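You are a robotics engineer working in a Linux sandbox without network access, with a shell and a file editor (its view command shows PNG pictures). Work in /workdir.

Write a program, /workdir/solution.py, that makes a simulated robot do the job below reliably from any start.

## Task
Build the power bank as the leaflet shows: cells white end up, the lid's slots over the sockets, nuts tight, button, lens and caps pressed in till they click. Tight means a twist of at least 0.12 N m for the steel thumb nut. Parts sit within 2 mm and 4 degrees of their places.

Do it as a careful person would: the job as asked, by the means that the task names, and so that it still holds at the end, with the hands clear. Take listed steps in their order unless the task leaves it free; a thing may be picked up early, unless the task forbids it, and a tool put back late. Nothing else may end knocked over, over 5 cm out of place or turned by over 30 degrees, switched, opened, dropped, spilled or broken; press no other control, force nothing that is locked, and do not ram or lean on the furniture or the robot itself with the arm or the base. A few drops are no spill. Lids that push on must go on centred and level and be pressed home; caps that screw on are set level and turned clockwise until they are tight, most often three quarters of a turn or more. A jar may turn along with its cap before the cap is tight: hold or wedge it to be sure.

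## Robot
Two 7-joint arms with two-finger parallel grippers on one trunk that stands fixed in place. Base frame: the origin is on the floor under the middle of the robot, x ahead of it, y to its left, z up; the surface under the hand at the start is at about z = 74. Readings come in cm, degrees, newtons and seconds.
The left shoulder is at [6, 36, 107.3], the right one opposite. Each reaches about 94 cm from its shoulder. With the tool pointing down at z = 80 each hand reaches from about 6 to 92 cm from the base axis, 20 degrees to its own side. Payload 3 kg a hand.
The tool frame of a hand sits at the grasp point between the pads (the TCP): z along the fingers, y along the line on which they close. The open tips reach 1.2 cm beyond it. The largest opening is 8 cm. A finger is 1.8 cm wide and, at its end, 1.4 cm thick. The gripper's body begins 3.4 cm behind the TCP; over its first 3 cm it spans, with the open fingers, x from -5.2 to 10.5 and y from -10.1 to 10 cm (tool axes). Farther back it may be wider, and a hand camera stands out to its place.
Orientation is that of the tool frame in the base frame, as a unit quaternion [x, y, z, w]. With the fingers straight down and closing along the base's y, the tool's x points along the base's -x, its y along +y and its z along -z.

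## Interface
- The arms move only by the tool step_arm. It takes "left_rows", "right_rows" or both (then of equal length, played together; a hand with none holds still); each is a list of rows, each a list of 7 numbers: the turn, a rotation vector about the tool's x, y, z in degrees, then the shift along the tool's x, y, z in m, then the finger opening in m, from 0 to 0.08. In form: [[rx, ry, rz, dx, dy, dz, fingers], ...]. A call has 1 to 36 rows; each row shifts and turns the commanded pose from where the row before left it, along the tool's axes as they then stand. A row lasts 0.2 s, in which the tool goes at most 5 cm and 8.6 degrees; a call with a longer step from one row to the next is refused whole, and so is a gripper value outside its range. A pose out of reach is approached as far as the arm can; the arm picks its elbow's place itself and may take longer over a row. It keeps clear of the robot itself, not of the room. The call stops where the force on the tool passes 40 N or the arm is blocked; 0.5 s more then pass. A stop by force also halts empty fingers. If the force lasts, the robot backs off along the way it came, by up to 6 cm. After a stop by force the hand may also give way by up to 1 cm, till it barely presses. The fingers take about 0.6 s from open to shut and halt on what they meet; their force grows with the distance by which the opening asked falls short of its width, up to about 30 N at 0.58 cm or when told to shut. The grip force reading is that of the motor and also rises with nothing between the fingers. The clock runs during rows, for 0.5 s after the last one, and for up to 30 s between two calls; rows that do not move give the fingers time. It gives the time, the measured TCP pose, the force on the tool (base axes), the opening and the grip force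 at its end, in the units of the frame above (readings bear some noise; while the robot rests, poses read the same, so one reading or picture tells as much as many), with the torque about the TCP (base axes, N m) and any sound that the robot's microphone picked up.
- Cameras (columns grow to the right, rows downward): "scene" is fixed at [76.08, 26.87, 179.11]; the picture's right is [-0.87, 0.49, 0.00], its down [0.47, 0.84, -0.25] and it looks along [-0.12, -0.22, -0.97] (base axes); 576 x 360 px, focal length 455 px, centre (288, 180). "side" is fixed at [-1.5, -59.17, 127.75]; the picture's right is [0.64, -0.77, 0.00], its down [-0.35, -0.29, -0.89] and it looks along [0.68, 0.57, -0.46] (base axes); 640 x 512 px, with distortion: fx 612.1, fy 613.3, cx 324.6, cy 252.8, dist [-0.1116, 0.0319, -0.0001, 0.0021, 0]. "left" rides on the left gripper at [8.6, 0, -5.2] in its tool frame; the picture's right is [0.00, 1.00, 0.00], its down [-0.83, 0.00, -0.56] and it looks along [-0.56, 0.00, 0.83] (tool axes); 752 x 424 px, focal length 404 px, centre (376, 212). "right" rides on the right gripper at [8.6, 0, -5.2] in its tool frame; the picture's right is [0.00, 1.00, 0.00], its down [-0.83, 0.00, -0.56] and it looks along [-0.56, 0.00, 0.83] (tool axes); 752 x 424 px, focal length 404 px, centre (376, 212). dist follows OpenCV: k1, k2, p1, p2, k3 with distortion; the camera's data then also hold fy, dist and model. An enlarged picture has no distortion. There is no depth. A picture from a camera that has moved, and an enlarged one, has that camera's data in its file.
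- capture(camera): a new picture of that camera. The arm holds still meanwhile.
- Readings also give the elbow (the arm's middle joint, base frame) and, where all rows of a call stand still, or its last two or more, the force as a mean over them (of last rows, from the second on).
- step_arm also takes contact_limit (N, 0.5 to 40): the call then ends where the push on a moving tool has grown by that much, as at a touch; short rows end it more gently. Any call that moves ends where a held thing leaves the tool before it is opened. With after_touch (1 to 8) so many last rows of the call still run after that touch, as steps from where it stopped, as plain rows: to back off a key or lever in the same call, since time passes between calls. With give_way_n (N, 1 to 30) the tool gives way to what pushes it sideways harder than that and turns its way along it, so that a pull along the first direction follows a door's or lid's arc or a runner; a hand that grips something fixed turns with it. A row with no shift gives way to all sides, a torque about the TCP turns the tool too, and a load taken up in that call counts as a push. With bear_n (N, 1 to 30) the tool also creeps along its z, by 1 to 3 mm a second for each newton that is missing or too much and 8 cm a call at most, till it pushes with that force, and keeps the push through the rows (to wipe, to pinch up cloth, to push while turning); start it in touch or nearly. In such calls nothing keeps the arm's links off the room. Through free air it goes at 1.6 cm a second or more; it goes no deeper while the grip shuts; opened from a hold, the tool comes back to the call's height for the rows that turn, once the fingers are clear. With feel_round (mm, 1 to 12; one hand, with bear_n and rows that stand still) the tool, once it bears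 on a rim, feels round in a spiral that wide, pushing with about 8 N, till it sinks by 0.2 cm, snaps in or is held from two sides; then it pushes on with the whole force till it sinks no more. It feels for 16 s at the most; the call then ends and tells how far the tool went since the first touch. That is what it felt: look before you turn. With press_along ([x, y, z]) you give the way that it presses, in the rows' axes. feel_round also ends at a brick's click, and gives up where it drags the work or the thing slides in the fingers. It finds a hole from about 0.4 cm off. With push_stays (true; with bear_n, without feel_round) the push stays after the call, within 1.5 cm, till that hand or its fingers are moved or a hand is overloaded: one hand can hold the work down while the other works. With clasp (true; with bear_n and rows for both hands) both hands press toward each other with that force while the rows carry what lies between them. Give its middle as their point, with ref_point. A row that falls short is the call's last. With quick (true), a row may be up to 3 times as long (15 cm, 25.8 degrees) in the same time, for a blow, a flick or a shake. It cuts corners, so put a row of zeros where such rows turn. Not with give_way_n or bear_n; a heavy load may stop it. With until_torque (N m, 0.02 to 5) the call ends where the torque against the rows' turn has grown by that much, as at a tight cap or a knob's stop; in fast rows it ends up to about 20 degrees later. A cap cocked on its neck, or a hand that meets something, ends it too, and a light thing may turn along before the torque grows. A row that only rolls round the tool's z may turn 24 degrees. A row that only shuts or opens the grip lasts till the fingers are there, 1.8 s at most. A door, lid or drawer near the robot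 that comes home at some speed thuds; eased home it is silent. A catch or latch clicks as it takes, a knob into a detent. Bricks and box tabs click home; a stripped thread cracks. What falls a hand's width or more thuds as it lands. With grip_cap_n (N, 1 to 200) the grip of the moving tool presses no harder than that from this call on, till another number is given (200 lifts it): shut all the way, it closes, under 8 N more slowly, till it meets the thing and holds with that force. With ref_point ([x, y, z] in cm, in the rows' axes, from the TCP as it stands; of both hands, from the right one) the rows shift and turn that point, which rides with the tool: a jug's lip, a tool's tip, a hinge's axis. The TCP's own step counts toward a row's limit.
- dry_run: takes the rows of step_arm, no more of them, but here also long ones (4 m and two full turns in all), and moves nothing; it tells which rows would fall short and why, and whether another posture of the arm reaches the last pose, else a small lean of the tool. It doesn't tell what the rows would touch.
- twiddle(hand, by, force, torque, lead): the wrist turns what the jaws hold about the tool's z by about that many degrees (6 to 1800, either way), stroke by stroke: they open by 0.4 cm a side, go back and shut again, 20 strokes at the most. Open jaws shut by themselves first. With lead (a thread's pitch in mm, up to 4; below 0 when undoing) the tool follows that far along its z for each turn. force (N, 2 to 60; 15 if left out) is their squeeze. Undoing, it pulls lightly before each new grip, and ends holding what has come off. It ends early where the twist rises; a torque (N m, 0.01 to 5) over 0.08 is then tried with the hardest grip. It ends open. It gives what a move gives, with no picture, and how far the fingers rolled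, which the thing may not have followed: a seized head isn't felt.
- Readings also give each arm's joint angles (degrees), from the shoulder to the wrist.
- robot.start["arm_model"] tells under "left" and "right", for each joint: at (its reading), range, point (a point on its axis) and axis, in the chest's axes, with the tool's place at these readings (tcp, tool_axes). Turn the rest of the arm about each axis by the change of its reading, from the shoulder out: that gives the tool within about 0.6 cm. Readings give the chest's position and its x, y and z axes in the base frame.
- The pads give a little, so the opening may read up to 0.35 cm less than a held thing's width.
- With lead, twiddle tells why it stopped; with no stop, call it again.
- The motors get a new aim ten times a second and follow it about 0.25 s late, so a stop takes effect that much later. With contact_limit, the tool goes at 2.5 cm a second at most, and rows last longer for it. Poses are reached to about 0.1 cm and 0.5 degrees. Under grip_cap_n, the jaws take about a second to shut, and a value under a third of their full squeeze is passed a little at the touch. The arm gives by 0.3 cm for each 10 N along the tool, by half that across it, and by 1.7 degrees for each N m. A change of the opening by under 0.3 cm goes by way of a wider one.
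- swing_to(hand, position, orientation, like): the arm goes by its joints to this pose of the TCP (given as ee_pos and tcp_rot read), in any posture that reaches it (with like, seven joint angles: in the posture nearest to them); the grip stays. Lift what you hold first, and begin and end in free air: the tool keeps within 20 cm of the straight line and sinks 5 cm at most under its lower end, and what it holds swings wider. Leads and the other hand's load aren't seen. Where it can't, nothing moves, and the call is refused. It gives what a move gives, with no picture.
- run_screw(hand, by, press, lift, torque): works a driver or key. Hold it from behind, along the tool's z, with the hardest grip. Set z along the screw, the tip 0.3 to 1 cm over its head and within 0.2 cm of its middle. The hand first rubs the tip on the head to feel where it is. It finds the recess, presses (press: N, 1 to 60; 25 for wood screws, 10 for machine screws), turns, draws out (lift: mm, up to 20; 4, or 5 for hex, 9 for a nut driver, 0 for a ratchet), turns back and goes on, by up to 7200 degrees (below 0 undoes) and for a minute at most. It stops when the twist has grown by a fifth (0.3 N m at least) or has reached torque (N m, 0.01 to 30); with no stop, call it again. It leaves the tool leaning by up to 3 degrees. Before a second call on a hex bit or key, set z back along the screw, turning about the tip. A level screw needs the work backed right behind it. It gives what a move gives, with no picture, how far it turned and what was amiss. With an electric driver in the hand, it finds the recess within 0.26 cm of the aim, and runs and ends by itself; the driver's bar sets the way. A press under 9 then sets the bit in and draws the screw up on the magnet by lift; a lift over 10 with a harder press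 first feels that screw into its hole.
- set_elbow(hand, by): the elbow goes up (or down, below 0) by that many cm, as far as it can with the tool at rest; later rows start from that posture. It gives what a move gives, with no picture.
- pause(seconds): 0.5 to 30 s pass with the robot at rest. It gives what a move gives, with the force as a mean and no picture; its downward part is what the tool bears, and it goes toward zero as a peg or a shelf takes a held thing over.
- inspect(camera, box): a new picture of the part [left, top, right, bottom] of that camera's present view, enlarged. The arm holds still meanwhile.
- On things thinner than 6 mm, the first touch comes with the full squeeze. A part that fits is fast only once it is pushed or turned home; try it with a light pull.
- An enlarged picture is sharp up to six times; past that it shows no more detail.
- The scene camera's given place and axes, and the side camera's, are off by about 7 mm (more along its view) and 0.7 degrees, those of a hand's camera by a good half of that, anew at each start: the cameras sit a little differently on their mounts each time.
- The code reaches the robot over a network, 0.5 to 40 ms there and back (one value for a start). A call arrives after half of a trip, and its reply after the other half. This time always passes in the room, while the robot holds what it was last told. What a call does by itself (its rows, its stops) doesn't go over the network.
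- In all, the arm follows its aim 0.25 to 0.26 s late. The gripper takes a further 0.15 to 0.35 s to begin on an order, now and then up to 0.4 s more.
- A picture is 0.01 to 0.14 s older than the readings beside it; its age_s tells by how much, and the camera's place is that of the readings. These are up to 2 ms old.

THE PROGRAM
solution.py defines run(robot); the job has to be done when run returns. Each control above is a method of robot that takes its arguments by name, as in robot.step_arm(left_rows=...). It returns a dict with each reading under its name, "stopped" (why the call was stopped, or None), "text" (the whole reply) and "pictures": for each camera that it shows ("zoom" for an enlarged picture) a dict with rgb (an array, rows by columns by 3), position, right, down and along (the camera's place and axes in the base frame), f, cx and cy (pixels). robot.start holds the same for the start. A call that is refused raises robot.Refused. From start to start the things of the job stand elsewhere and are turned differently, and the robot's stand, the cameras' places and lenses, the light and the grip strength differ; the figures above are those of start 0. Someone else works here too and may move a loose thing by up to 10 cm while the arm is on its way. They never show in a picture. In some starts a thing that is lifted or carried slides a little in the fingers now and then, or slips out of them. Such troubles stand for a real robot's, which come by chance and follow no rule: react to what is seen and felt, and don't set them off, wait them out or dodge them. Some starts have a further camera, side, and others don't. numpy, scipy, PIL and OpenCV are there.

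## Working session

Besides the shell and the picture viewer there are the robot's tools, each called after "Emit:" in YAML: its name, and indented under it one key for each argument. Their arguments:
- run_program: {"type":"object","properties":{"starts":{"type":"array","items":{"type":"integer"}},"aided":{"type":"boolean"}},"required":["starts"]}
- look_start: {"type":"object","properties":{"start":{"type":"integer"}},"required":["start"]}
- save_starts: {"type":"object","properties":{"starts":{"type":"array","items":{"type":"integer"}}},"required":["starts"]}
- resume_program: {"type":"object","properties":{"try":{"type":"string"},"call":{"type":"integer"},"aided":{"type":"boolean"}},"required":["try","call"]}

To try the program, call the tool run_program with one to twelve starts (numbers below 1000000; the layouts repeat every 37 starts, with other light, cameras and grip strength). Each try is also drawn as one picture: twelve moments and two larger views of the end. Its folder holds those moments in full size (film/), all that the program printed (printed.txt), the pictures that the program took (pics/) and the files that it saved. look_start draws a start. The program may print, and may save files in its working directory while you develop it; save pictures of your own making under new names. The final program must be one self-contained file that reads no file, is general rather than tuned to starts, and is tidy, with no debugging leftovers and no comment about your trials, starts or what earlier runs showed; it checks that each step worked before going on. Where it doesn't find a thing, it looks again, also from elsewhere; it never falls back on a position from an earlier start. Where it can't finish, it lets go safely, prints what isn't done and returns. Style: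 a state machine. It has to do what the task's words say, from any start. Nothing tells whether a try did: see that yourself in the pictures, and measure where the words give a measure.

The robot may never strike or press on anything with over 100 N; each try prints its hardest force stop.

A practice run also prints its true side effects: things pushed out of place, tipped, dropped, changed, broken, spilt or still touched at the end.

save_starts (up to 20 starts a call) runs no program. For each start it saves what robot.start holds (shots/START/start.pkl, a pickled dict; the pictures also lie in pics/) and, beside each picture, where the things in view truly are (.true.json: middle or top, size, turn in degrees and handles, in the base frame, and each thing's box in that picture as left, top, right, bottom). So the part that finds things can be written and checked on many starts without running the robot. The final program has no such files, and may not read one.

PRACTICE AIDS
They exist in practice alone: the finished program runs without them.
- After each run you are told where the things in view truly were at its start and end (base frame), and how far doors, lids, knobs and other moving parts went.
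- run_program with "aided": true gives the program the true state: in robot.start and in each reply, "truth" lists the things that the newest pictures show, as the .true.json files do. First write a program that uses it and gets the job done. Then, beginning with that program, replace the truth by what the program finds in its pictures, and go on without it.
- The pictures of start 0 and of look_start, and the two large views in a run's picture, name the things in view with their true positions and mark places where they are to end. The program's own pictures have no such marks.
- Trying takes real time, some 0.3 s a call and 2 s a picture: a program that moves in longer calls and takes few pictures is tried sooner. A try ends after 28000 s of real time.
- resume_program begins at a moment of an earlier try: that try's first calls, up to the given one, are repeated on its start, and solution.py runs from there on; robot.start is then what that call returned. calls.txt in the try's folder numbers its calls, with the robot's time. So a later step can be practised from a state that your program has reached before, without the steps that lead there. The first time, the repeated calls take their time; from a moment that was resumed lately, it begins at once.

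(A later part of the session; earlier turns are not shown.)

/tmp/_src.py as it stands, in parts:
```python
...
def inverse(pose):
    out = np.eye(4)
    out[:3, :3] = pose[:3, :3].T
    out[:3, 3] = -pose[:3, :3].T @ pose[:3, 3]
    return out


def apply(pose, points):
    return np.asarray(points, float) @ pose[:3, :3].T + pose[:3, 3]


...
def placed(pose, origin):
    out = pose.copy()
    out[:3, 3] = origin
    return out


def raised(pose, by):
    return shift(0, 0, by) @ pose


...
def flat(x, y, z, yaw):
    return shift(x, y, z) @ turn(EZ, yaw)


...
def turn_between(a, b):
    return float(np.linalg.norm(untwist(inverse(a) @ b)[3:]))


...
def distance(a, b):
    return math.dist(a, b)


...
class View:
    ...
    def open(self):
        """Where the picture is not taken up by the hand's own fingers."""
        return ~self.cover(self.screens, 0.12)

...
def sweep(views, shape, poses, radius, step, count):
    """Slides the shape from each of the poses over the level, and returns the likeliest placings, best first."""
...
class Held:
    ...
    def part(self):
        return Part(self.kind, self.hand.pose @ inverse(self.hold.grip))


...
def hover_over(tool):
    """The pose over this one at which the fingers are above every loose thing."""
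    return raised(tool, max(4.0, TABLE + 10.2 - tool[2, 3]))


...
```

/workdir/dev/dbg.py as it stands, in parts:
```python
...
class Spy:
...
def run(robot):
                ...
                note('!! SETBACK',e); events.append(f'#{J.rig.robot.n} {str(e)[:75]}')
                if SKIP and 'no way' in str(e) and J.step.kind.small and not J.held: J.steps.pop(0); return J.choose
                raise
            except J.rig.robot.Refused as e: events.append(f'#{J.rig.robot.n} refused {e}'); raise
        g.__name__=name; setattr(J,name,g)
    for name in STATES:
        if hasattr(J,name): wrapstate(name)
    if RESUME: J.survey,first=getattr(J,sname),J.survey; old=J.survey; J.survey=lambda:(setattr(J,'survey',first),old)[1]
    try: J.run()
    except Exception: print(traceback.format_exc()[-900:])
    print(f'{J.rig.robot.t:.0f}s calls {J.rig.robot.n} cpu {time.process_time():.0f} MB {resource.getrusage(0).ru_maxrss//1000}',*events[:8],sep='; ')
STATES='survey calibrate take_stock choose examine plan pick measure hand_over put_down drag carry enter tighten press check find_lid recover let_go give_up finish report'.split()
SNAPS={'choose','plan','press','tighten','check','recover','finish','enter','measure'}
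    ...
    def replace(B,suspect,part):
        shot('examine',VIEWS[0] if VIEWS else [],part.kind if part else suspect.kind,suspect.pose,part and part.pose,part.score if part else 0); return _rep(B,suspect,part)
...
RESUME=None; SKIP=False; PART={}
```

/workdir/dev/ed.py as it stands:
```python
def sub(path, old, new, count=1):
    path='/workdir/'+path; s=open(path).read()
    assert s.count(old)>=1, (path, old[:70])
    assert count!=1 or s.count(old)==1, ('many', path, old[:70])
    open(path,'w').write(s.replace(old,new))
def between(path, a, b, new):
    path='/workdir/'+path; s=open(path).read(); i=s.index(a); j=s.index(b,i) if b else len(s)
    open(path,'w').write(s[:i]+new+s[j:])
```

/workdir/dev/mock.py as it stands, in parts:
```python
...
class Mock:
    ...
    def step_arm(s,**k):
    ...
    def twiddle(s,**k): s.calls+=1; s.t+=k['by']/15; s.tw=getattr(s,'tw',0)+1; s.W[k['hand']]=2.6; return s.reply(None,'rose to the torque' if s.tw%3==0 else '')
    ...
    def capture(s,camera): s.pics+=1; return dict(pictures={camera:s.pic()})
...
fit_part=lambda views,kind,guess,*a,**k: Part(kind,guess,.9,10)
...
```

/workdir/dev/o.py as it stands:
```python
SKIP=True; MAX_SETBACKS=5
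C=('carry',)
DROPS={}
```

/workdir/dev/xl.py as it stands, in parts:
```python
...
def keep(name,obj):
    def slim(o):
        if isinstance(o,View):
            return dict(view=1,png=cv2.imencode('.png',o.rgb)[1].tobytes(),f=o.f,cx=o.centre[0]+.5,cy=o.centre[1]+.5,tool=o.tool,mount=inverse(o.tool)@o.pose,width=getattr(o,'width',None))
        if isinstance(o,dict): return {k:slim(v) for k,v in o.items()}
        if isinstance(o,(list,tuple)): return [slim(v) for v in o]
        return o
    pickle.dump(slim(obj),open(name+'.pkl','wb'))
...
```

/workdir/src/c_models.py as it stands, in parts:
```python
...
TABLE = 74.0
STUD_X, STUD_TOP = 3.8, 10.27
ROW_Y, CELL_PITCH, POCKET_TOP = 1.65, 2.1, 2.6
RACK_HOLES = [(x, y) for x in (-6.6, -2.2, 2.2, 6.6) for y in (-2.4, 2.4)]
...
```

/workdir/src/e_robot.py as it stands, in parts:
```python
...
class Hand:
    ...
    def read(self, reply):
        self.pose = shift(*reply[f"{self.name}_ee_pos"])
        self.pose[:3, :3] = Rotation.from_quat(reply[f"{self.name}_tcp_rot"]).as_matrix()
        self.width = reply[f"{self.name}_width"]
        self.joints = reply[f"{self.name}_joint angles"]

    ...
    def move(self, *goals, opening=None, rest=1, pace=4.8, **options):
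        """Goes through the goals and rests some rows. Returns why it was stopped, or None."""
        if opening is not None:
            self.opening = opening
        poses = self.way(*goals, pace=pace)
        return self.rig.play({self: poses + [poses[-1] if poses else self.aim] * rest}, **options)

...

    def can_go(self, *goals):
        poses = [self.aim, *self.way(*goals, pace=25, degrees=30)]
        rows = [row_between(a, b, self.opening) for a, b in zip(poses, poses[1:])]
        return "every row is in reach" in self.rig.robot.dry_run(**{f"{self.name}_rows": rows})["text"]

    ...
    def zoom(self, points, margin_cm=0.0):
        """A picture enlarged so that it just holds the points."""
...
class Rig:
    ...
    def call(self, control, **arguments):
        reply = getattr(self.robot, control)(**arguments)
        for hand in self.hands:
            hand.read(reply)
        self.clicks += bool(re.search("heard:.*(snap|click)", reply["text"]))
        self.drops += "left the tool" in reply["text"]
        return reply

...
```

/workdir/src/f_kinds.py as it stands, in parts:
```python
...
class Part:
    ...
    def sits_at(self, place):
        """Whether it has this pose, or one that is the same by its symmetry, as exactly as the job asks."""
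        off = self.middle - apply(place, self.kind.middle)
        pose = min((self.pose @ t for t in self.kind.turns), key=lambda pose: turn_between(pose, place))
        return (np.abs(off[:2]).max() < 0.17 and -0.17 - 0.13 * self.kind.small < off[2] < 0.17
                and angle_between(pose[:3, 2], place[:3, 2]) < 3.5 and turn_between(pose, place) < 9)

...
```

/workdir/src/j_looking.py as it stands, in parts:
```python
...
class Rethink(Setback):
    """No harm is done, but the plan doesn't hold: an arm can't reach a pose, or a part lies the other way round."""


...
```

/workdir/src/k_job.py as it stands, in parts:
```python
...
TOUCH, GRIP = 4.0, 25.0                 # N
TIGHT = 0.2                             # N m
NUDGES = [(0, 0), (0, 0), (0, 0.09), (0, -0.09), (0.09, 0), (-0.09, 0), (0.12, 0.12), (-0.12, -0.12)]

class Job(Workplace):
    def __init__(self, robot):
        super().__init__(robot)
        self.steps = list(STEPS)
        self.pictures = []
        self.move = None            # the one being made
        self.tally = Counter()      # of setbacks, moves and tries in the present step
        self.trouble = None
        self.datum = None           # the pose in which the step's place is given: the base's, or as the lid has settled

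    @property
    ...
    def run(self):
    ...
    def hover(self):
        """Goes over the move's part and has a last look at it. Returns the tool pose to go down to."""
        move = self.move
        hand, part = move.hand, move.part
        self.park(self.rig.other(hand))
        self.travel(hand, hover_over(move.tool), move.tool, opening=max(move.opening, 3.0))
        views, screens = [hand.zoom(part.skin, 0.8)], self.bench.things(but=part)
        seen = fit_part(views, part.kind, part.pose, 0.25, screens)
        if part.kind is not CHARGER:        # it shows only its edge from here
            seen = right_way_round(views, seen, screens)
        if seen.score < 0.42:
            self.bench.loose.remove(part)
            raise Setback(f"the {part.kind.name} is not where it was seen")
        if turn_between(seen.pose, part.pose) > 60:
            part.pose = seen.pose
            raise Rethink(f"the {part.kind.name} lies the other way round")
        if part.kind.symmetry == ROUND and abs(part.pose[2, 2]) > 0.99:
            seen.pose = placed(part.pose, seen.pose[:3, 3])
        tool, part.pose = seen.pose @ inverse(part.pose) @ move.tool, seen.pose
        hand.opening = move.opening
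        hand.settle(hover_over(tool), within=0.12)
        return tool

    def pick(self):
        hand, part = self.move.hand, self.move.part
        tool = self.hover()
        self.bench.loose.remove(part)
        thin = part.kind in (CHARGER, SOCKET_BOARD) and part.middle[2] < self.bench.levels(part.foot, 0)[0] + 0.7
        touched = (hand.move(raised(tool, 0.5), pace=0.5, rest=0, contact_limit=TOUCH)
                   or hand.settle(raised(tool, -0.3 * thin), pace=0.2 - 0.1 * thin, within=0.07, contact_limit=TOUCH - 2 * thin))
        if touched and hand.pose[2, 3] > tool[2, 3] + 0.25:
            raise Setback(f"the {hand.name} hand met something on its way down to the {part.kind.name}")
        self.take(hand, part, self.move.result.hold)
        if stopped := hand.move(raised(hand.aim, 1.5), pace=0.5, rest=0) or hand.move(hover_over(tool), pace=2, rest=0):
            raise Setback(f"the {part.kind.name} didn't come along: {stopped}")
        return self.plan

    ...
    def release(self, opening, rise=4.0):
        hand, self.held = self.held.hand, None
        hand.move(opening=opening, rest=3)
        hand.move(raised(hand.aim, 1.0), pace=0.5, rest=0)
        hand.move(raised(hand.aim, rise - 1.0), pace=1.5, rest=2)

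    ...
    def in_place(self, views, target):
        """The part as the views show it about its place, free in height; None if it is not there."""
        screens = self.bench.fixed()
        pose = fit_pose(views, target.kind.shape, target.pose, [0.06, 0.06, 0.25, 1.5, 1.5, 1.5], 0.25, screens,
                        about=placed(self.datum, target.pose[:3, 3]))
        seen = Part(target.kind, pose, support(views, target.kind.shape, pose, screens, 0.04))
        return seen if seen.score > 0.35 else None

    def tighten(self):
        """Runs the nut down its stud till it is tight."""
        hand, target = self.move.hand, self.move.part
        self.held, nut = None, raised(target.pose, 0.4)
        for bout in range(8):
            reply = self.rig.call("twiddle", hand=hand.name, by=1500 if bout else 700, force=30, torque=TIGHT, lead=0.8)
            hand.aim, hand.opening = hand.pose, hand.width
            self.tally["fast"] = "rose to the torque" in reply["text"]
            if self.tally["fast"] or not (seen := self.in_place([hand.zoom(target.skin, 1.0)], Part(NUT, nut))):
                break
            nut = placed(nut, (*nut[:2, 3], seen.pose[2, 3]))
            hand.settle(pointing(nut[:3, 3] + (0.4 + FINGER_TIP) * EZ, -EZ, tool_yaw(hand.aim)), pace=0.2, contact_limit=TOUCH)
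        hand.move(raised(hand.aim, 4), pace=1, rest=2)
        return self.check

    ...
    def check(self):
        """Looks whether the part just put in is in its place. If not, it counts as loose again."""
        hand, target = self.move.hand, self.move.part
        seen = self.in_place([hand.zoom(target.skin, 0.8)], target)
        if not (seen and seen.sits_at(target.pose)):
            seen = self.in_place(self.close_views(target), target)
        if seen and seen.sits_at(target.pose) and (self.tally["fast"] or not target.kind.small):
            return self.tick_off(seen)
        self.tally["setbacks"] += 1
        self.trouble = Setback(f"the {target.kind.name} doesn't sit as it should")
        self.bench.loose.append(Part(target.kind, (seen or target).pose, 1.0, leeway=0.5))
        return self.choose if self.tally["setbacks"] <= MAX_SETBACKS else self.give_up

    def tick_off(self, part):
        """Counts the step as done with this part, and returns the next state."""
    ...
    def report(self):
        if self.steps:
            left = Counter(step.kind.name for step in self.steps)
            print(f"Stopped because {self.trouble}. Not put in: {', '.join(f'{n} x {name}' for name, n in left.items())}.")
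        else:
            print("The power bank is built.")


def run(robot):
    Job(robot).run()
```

```bash
cd /workdir; export OMP_NUM_THREADS=1; python3 - <<'E'
import sys; sys.path.insert(0,'dev')
from ed import *
sub('src/k_job.py',"TIGHT = 0.2                             # N m\n","TIGHT, FIRM = 0.14, 0.22                # N m: the twist that a nut must take, and the one tried on top of it\n")
between('src/k_job.py','''        for bout in range(8):
            reply = self.rig.call("twiddle"''','''            nut = placed(nut''','''        for bout in range(7):
            if hand.twiddle(1500 if bout else 700, TIGHT):
                self.tally["fast"] = hand.twiddle(60, FIRM) or hand.twiddle(60, TIGHT)
            if self.tally["fast"] or not (seen := self.in_place([hand.zoom(target.skin, 1.0)], Part(NUT, nut))):
                break
''')
sub('src/e_robot.py','''    def can_go(self, *goals):
''','''    def twiddle(self, degrees, torque):
        """Turns a nut down its thread. Returns whether the twist rose to the torque."""
        reply = self.rig.call("twiddle", hand=self.name, by=degrees, force=30, torque=torque, lead=THREAD_PITCH)
        self.aim, self.opening = self.pose, self.width
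        return "rose to the torque" in reply["text"]

    def can_go(self, *goals):
''')
sub('src/e_robot.py','''        self.joints = reply''','''        self.load = -reply[f"{self.name}_ft_force"][2]
        self.joints = reply''')
sub('src/c_models.py',"STUD_X, STUD_TOP = 3.8, 10.27\n","STUD_X, STUD_TOP, THREAD_PITCH = 3.8, 10.27, 0.8      # the pitch in mm\n")
sub('src/k_job.py','''        if seen and seen.sits_at(target.pose) and (self.tally["fast"] or not target.kind.small):
            return self.tick_off(seen)
''','''        if seen and (seen.sits_at(target.pose) or (target.kind in PLUGS and self.rig.clicks)):
            if target.kind is NUT and not self.tally["fast"]:
                self.flaws.append("a nut is down, but the fingers slip on it before it is shown to be tight")
            if target.kind not in PLUGS or self.tally["fast"]:
                return self.tick_off(seen)
''')
sub('src/k_job.py','''        self.trouble = None
''','''        self.trouble = None
        self.flaws = []
''')
sub('src/k_job.py','''        else:
            print("The power bank is built.")''','''        for flaw in self.flaws:
            print(f"Not sure to be done: {flaw}.")
        if not self.steps and not self.flaws:
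            print("The power bank is built.")''')
sub('src/k_job.py','''        if stopped := hand.move(raised(hand.aim, 1.5), pace=0.5, rest=0) or hand.move(hover_over(tool), pace=2, rest=0):
''','''        gripped, load = hand.aim, hand.load
        stopped = hand.move(raised(gripped, 1.2), pace=0.4, rest=0)
        if hand.load > max(load, 0) + TOUCH and not stopped:
            hand.move(gripped, pace=0.3, contact_limit=3 * TOUCH)
            self.release(self.move.opening)
            stopped = "it is fast to something"
        if stopped := stopped or hand.move(hover_over(tool), pace=2, rest=0):
''')
s=open('dev/dbg.py').read()
s=s.replace("""    try: J.run()
""","""    if not RESUME:
        r=robot.step_arm(right_rows=[[0]*7]*4,grip_cap_n=200); J.rig.robot.n+=1; GRIPF=r['right_gripper_force']; J.rig.right.read(r); J.rig.right.opening=8
    else: GRIPF=0
    try: J.run()
""").replace("""    print(f'{J.rig.robot.t:.0f}s calls""","""    try: judge(robot)
    except Exception: print(traceback.format_exc()[-300:])
    print(f'grip {GRIPF} {J.rig.robot.t:.0f}s calls""")
s=s.replace("STATES='survey","""def judge(robot):
    T=robot.capture(camera='scene').get('truth')
    if not T: return
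    keep('end',T); b=[t for t in T if t['name']=='power bank base'][0]; D=flat(*b['centre'][:2],TABLE,b['yaw']); out=[]
    for nm,kind in(('power button',BUTTON),('torch lens',LENS),('dust cap',CAP),('steel thumb nut',NUT),('power bank lid',LID)):
        for t in T:
            if t['name']==nm:
                off=min((apply(inverse(D),t['centre'])-s.place-kind.middle for s in STEPS if s.kind is kind),key=np.linalg.norm)
                out.append(f"{kind.name[:3]}{'!' if np.abs(off).max()>.2 or t['tilt']>3 else ''}"+','.join(str(round(10*x)) for x in off)+(f"t{t['tilt']}" if t['tilt'] else ''))
    print(*out)
STATES='survey""")
open('dev/dbg.py','w').write(s)
E
grep -h "pick" -A14 runs/044_start*/log.txt | grep -A1 "grip_cap_n': 25" | grep -o "F\[[^]]*\]" | python3 -c "
import sys,numpy as np
z=np.array([float(l.strip()[2:-1].split()[2]) for l in sys.stdin]); print(len(z),np.sort(z[0::2])[[0,1,2,3,-3,-2,-1]],np.sort(z[1::2])[[0,1,2,3,-3,-2,-1]])"
for r in 301:552:575 302:590:612; do IFS=: read a b c <<<$r; W=200 dev/ev 044_start$a $b $c; done; cat dev/xl.py
```

```text
303 [-1.8 -1.2 -0.7 -0.5  0.5  0.5  0.8] [-6.  -2.4 -2.4 -1.7  0.8  0.8  0.9]
 look#557 place sleeve score 0.95 moved [-0. -0.02 -0.01 0.05 0.06 0.1 ]
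 route ('lid', '+z', ([84.5 , -40.95, 76.51])) pickRt1y90o7.40^0.00c2.0 > carryRt0y90o7.40^0.00c0.8
 look#560 hover lid score 0.40 moved [0.08 -0.1 0.01 0.04 0.02 -0.76]
!! SETBACK the lid is not where it was seen
== #560 756s recover lid(13)
 look#597 hover contact bar score 0.96 moved [0.02 0.04 0.01 0.02 -0.01 0.06]
!! SETBACK the left hand didn't get hold of the contact bar
== #604 814s recover contact bar(9)
# ---- development helpers (not part of the solution) ----
import pickle,time
np.set_printoptions(precision=3,suppress=True,linewidth=170)
def keep(name,obj):
    def slim(o):
        if isinstance(o,View):
            return dict(view=1,png=cv2.imencode('.png',o.rgb)[1].tobytes(),f=o.f,cx=o.centre[0]+.5,cy=o.centre[1]+.5,tool=o.tool,mount=inverse(o.tool)@o.pose,width=getattr(o,'width',None))
        if isinstance(o,dict): return {k:slim(v) for k,v in o.items()}
        if isinstance(o,(list,tuple)): return [slim(v) for v in o]
        return o
    pickle.dump(slim(obj),open(name+'.pkl','wb'))
_pic=Hand.picture
def _picture(self,box=None):
    v=_pic(self,box); v.width=self.width; return v
Hand.picture=_picture
def said(rig):
    skip=('left_','right_','chest','time_s','truth','left joints','right joints')
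    return ' | '.join(l for l in rig.reply['text'].split('\n') if l and not l.startswith(skip))
def rig0(robot):
    if 'left' not in robot.start.get('pictures',{}):
        fake=dict(f=403.7,cx=376,cy=212,rgb=np.zeros((424,752,3)))
        robot.start['pictures']=dict(left=fake,right=fake)
    rig=Rig(robot); N=rig.left.mount
    rig.right.mount=N@twist([-0.319,-0.071,0.2,0.181,0.167,-0.225]); rig.left.mount=N@twist([-0.211,-0.194,-0.187,-0.015,-0.189,0.022])
    return rig
BASE0=flat(69.003,5.005,74.0,-90.02)
def lift(p,dz): return shift(0,0,dz)@p
def at_z(p,z): return placed(p,np.r_[p[:2,3],z])
def travel(h,goal,z=96,**k):
    z=max(z,goal[2,3]); return h.move(at_z(h.aim,max(z,h.aim[2,3])),at_z(goal,z),goal,**k)
def err(h,goal=None): 
    g=h.aim if goal is None else goal; return np.r_[h.pose[:3,3]-g[:3,3],untwist(h.pose@inverse(g))[3:]]
def log(h,tag,goal=None): print(tag,'z',round(h.pose[2,3]-TABLE,2),'err',err(h,goal).round(2),'F',h.force.round(1),'w',h.width,'gf',h.rig.reply[h.name+'_gripper_force'],'t',h.rig.reply['time_s'],said(h.rig))
def grip(yaw,tip): return pointing((0,0,tip+FINGER_TIP),-EZ,yaw)
OUT={}
def xpick(h,shape,P,g,wide,tag,spread=[.3,.3,.05,1,1,3],cap=15,rnd=False):
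    travel(h,lift(P@g,5),opening=wide,rest=2)
    v=h.zoom(apply(P,shape.skin),.6); Q=fit_pose([v],shape,P,spread,.3); print(tag,'found',untwist(inverse(P)@Q),support([v],shape,Q)); OUT[tag+'_pre']=v
    P=placed(P,Q[:3,3]) if rnd else Q
    goal=P@g
    h.move(lift(goal,.8),pace=2); s=h.move(goal,pace=.4,contact_limit=5); log(h,'at')
    h.move(opening=0,rest=1,grip_cap_n=cap); log(h,'shut')
    g=inverse(P)@h.pose; g[1,3]=0 if abs(g[1,1])>.9 else g[1,3]
    h.move(lift(h.aim,2),pace=1); 
    return g
def xinhand(h,shape,g,tag,spread=[.2,.1,.1,2,2,2]):
    P=h.pose@inverse(g); v=h.zoom(apply(P,shape.skin),.4); OUT[tag+'_in']=v
    Q=fit_pose([v],shape,P,spread,.2); print(tag,'in hand',untwist(inverse(P)@Q),support([v],shape,Q)); OUT[tag+'_inpose']=Q
    return inverse(Q)@h.pose
def xput(h,shape,S,g,tag,entry,release,wide,limit=4,spread=[.2,.1,.1,2,2,2]):
    travel(h,lift(S@g,entry+1.5),rest=2,pace=3,z=max(96,(S@g)[2,3]+entry+2))
    g=xinhand(h,shape,g,tag,spread); goal=S@g
    h.move(lift(goal,entry+.5),pace=1); h.move(lift(goal,entry+.2),pace=.2); log(h,'near')
    s=h.move(lift(goal,release),pace=0.15 if entry-release<2 else .3,contact_limit=limit); log(h,'down',goal)
    if wide is not None:
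        h.move(opening=wide,rest=3); h.move(lift(h.aim,4),pace=1.5,rest=2); xcheck(h,shape,S,tag)
    return g
def xcheck(h,shape,S,tag):
    v=h.zoom(apply(S,shape.skin),.6); OUT[tag+'_seat']=v
    Q=fit_pose([v],shape,S,[.15,.15,.3,1,1,1],.3); print(tag,'seated',untwist(inverse(S)@Q),support([v],shape,Q))
def park(h): travel(h,pointing((42,38*h.side,108)),z=102)
_said=said
def said(rig): return _said(rig).replace('the force on the tool changed by as much as was asked; the commanded pose now lies on the row\'s line, as far along as the tool got','TOUCH')
def truthof(rig,name,near):
    t=[t for t in rig.reply.get('truth',[]) if name in t['name']] if isinstance(rig.reply.get('truth'),list) else [t for t in rig.reply['truth']['things'] if name in t['name']]
    return min(t,key=lambda t:distance(t['centre'][:2],near[:2]))
def xget(h,name,shape,P,g,wide,tag,**k):
    for attempt in range(4):
        travel(h,lift(P@g,5),opening=wide,rest=2)
        try:
            t=truthof(h.rig,name,P[:3,3])
            if distance(t['centre'][:2],P[:2,3])>.25: print('moved',t); P=flat(*t['centre'][:2],P[2,3],yaw_of(P)+wrap(t['yaw']-yaw_of(P),180))
        except Exception as e: print('no truth',e)
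        G=xpick(h,shape,P,g,wide,tag,**k); w=h.width
        s=h.move(lift(h.aim,3),pace=2,rest=3); log(h,'lifted')
        if h.width>.5*w and w>.05: return G
    raise RuntimeError('lost')
```

```bash
cd /workdir; export OMP_NUM_THREADS=1; W=250 dev/lg 044_start302 597 604; W=200 dev/ev 044_start302 560 596 | tail -5; W=200 dev/ev 044_start301 596 675 | cut -c1-200; python3 dev/lk.py 044_start301:560,630 044_start302:597
```

```text
 look#597 hover contact bar score 0.96 moved [0.02 0.04 0.01 0.02 -0.01 0.06]
 #598 801s step L3 43.60,-23.96,9.98 err[-0.09 0.09 -0.22] F[-0.1 -0. -0. ] w3.63 q52,44,7,88,-6,48,-40 
 #599 802s step L2 43.74,-24.08,10.28 err[0.05 -0.03 0.08] F[0.3 0.1 -0.5] w3.63 q52,44,7,88,-6,48,-41 
 #600 806s step L17 43.85,-24.07,2.28 err[0.16 -0.02 0.22] F[-0.8 -0.3 -0.4] w3.63 q53,53,6,85,-8,42,-40 cl4.0 
 #601 808s step L5 43.82,-24.06,1.69 err[0.13 -0.01 0.13] F[-0. -0.2 0. ] w3.63 q53,54,6,84,-8,42,-40 cl4.0 
 #602 808s step L2 43.68,-24.07,1.60 err[-0.01 -0.02 0.04] F[-0.9 -0.2 0.8] w3.63 q53,54,6,85,-8,42,-40 cl4.0 
 #603 812s step L1 43.65,-24.09,1.57 err[-0.04 -0.04 0.01] F[-0. 0. -0.1] w0.02 q53,54,6,84,-8,42,-40 {'grip_cap_n': 25.0} 
 #604 814s step L3 43.64,-24.09,1.57 err[-0.05 -0.04 0.01] F[0.1 -0.1 -0. ] w3.59 q53,54,6,84,-8,42,-40 
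!! SETBACK the left hand didn't get hold of the contact bar
== #604 814s cpu75 recover contact bar(9)
 look#569 hover charging board score 0.89 moved [-0.01 0.05 -0. 0. -0.01 0.2 ]
 route ('charging board', '+z', ([69.01, 4.98, 78.11])) carryRt0y90o1.55^1.35c3.6
 look#580 hand charging board score 0.88 moved [-0.03 -0.02 0.02 -0.17 0.26 0.4 ]
 look#589 place charging board score 0.46 moved [-0.04 0. 0.04 -0.04 0.13 0.08]
 route ('contact bar', '+z', ([43.67, -24.09, 74.43])) pickLt0y-102o3.60^0.00c0.3 > carryLt0y-90o3.60^0.32c0.9
== #598 774s take_stock lid(13)
 stock cap+z@64.9,-52.2:0.96 cap+z@71.4,-16.6:0.94 butt-z@71.6,-5.0:0.72 lens-z@67.4,-5.2:0.70 nut+z@57.2,-37.6:0.63 nut+z@79.0,-36.4:0.37 lid+z@84.6,-41.1:0.38 missing []
 look#607 examine lid score 1.00 moved [0.36 0.03 0.07 0.05 -0.05 -0.02]
 route ('lid', '+z', ([84.93, -41.03, 76.56])) pickRt2y89o7.40^0.00c2.2 > carryRt0y90o7.40^0.00c0.8
 look#610 hover lid score 1.00 moved [-0.01 -0.06 -0.01 -0.08 0. -0.06]
 route ('lid', '+z', ([78.99, -10.01, 83.27])) carryRt0y90o7.40^0.00c0.8
 look#620 hand lid score 0.98 moved [-0.02 0.03 -0. -0. 2.34 -0.07]
 look#627 place lid score 1.00 moved [-0. -0. -0.04 0.02 0.04 0.04]
 route ('nut', '+z', ([79. , -36.41, 76.04])) pickRt0y45o3.20^0.00c0.0 > carryRt0y60o3.20^0.00c1.0
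 look#630 hover nut score 0.32 moved [-0.05 -0.08 -0. 0. -0. 0.01]
!! SETBACK the nut is not where it was seen
== #630 834s recover nut(14)
== #668 852s take_stock nut(14)
 stock cap+z@64.9,-52.2:0.94 cap+z@71.4,-16.6:0.94 nut+z@57.2,-37.6:0.71 butt-z@71.6,-5.0:0.69 lens-z@67.4,-5.2:0.66 nut+z@79.5,-36.4:0.61 missing []
```

View /workdir/v/a.png

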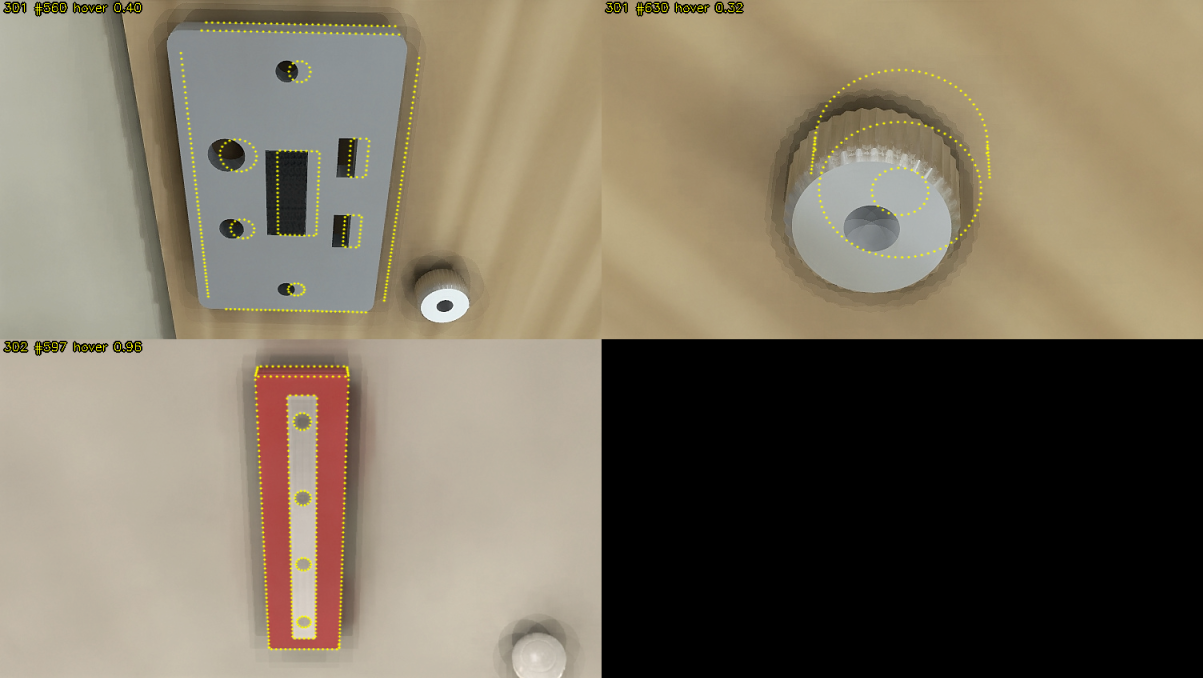

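```bash
cd /workdir; grep -n "^== .* pick \(charg\|socket\)" runs/044_start301/log.txt; awk '/^== .* pick (charg|socket)/{p=1} /^== .* plan/{p=0} p' runs/044_start301/log.txt | cut -c1-170; grep "route ('\(charg\|socket\)" runs/044_start301/log.txt
```

```text
402:== #379 504s cpu45 pick charging board(8)
525:== #473 634s cpu47 pick socket board(11)
== #379 504s cpu45 pick charging board(8)
   #380 505s step L2 77.25,-10.78,19.32 err[ 0.03  0.07 -0.01] F[-0.1  0.4  0.3] w2.74 q23,61,17,51,-5,51,-29  
   #381 509s swin L0 41.96,48.03,34.00 err[-35.26  58.88  14.67] F[ 0.7 -0.1  0.7] w2.74 q-18,-30,-1,147,0,63,-18 {'position': [42.0, 48.0, 108.0], 'like': [-18.434948822
   #383 510s step L5 42.00,48.02,33.99 err[ 0.    0.02 -0.01] F[ 0.1 -0.2  0.1] w2.74 q-18,-30,-1,147,0,63,-18  
   #384 512s swin R0 65.82,-36.71,26.08 err[23.82 11.29 -7.92] F[0.  0.7 0.3] w3.26 q-5,11,4,116,0,50,-49 {'position': [65.77492421009602, -36.71839632408376, 100.0674625
   #386 515s step R10 86.25,-27.04,10.70 err[ 0.1   0.01 -0.16] F[ 0.1  0.4 -0.7] w2.95 q2,63,7,54,-7,57,-81  
  look#387 hover charging board score 0.88 moved [ 0.01 -0.02 -0.   -0.    0.01  0.1 ]
   #388 516s step R3 86.25,-27.02,10.81 err[ 0.08  0.05 -0.05] F[ 0.2 -0.1 -0.2] w1.5 q2,63,7,54,-7,57,-81  
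   #389 518s step R7 86.22,-27.02,7.33 err[ 0.05  0.05 -0.03] F[-0.1  0.8  0.5] w1.5 q3,66,7,53,-7,55,-81 {'contact_limit': 4.0} 
   #390 520s step R5 86.21,-27.04,6.80 err[ 0.04  0.03 -0.06] F[0.1 0.2 0.1] w1.5 q3,67,7,53,-7,55,-81 {'contact_limit': np.float64(4.0)} 
   #391 521s step R1 86.15,-27.06,6.79 err[-0.02  0.01 -0.07] F[-1.   0.   0.4] w0.08 q3,67,7,53,-7,55,-81 {'grip_cap_n': 25.0} 
   #392 522s step R3 86.18,-27.13,8.29 err[ 0.01 -0.06 -0.07] F[-1.4  0.  -0.5] w0.05 q2,65,7,54,-7,55,-81  
   #393 523s step R2 86.12,-27.04,10.81 err[-0.05  0.03 -0.05] F[ 0.6  0.  -0.2] w0.05 q2,62,7,55,-7,57,-81  
== #473 634s cpu47 pick socket board(11)
   #475 637s step R8 77.51,-26.97,10.13 err[ 0.01 -0.01 -0.07] F[ 0.3 -0.2 -0.5] w6.35 q0,47,9,83,-8,51,-78  
  look#476 hover socket board score 0.43 moved [ 0.03  0.02 -0.    0.03  0.02 -0.18]
   #477 638s step R3 77.51,-26.97,10.16 err[-0.02 -0.03 -0.04] F[-0.   0.   0.3] w6.35 q0,47,9,83,-8,51,-78  
   #478 641s step R14 77.54,-26.96,3.25 err[ 0.01 -0.02 -0.02] F[-0.3  0.2  0.4] w6.35 q1,54,8,81,-9,46,-78 {'contact_limit': 4.0} 
   #479 643s step R5 77.53,-26.94,2.69 err[-0.    0.   -0.08] F[-0.  -0.1  0.1] w6.35 q1,55,8,81,-9,45,-78 {'contact_limit': np.float64(4.0)} 
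   #480 644s step R2 77.53,-26.94,2.70 err[-0.    0.   -0.07] F[ 0.3  1.1 -0.2] w6.35 q1,55,8,81,-9,45,-78 {'contact_limit': np.float64(4.0)} 
   #481 645s step R1 77.56,-26.95,2.80 err[ 0.03 -0.01  0.03] F[-0.1  0.   0.3] w4.91 q1,55,8,81,-9,45,-78 {'grip_cap_n': 25.0} 
   #482 646s step R3 77.58,-26.93,4.27 err[0.05 0.01 0.  ] F[ 0.4 -0.2 -1. ] w4.91 q1,53,8,82,-9,46,-78  
   #483 647s step R3 77.48,-26.95,10.19 err[-0.05 -0.01 -0.01] F[ 0.7 -0.1 -1.5] w4.91 q0,47,9,84,-9,51,-78  
  route ('charging board', '+z', array([ 86.14, -27.03,  77.39])) pickRt6y90o1.55^0.00c2.5 > carryRt0y90o1.55^1.32c4.1
  route ('charging board', '+z', array([ 78.99, -10.01,  78.15])) carryRt1y90o1.55^1.43c4.4
  route ('socket board', '+z', array([ 77.5 , -26.96,  76.63])) pickRt0y90o6.40^0.00c0.2 > carryRt0y90o6.40^0.70c2.6
  route ('socket board', '+z', array([ 78.99, -10.01,  82.39])) carryRt0y90o6.40^0.67c2.5
```

```bash
cd /workdir; export OMP_NUM_THREADS=1; python3 - <<'E'
import sys; sys.path.insert(0,'dev')
from ed import *
sub('src/k_job.py','''        if part.kind is not CHARGER:        # it shows only its edge from here
''','''        for guess in sweep(views, part.kind.shape, [part.pose], 1.0, 0.08, 2) if seen.score < 0.65 else []:
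            shifted = fit_part(views, part.kind, guess, 0.15, screens)
            seen = shifted if shifted.score > seen.score + 0.15 else seen
        if part.kind is not CHARGER:        # it shows only its edge from here
''')
sub('src/k_job.py','''        if turn_between(seen.pose, part.pose) > 60:
            part.pose = seen.pose
            raise Rethink(f"the {part.kind.name} lies the other way round")
''','''        if turn_between(seen.pose, part.pose) > 60 or distance(seen.middle, part.middle) > 0.35:
            part.pose = seen.pose
            raise Rethink(f"the {part.kind.name} lies otherwise than it was thought to")
''')
sub('src/j_looking.py',"or a part lies the other way round.","or a part lies otherwise than was thought.")
E
timeout 200 python3 dev/mock.py 188 | tail -2; dev/mk dev/dbg.py dev/o.py
```

```text
Not sure to be done: a nut is down, but the fingers slip on it before it is shown to be tight.
188 t 2200 calls 531 pics 100 cpu 20 {'examine': 108, 'pick': 309, 'carry': 93, 'enter': 174, 'tighten': 1410, 'find_lid': 7, 'hand_over': 57, 'press': 35, 'finish': 6} swings 39 Counter({('enter', 'body'): 10}) 0.02
2765 solution.py
```

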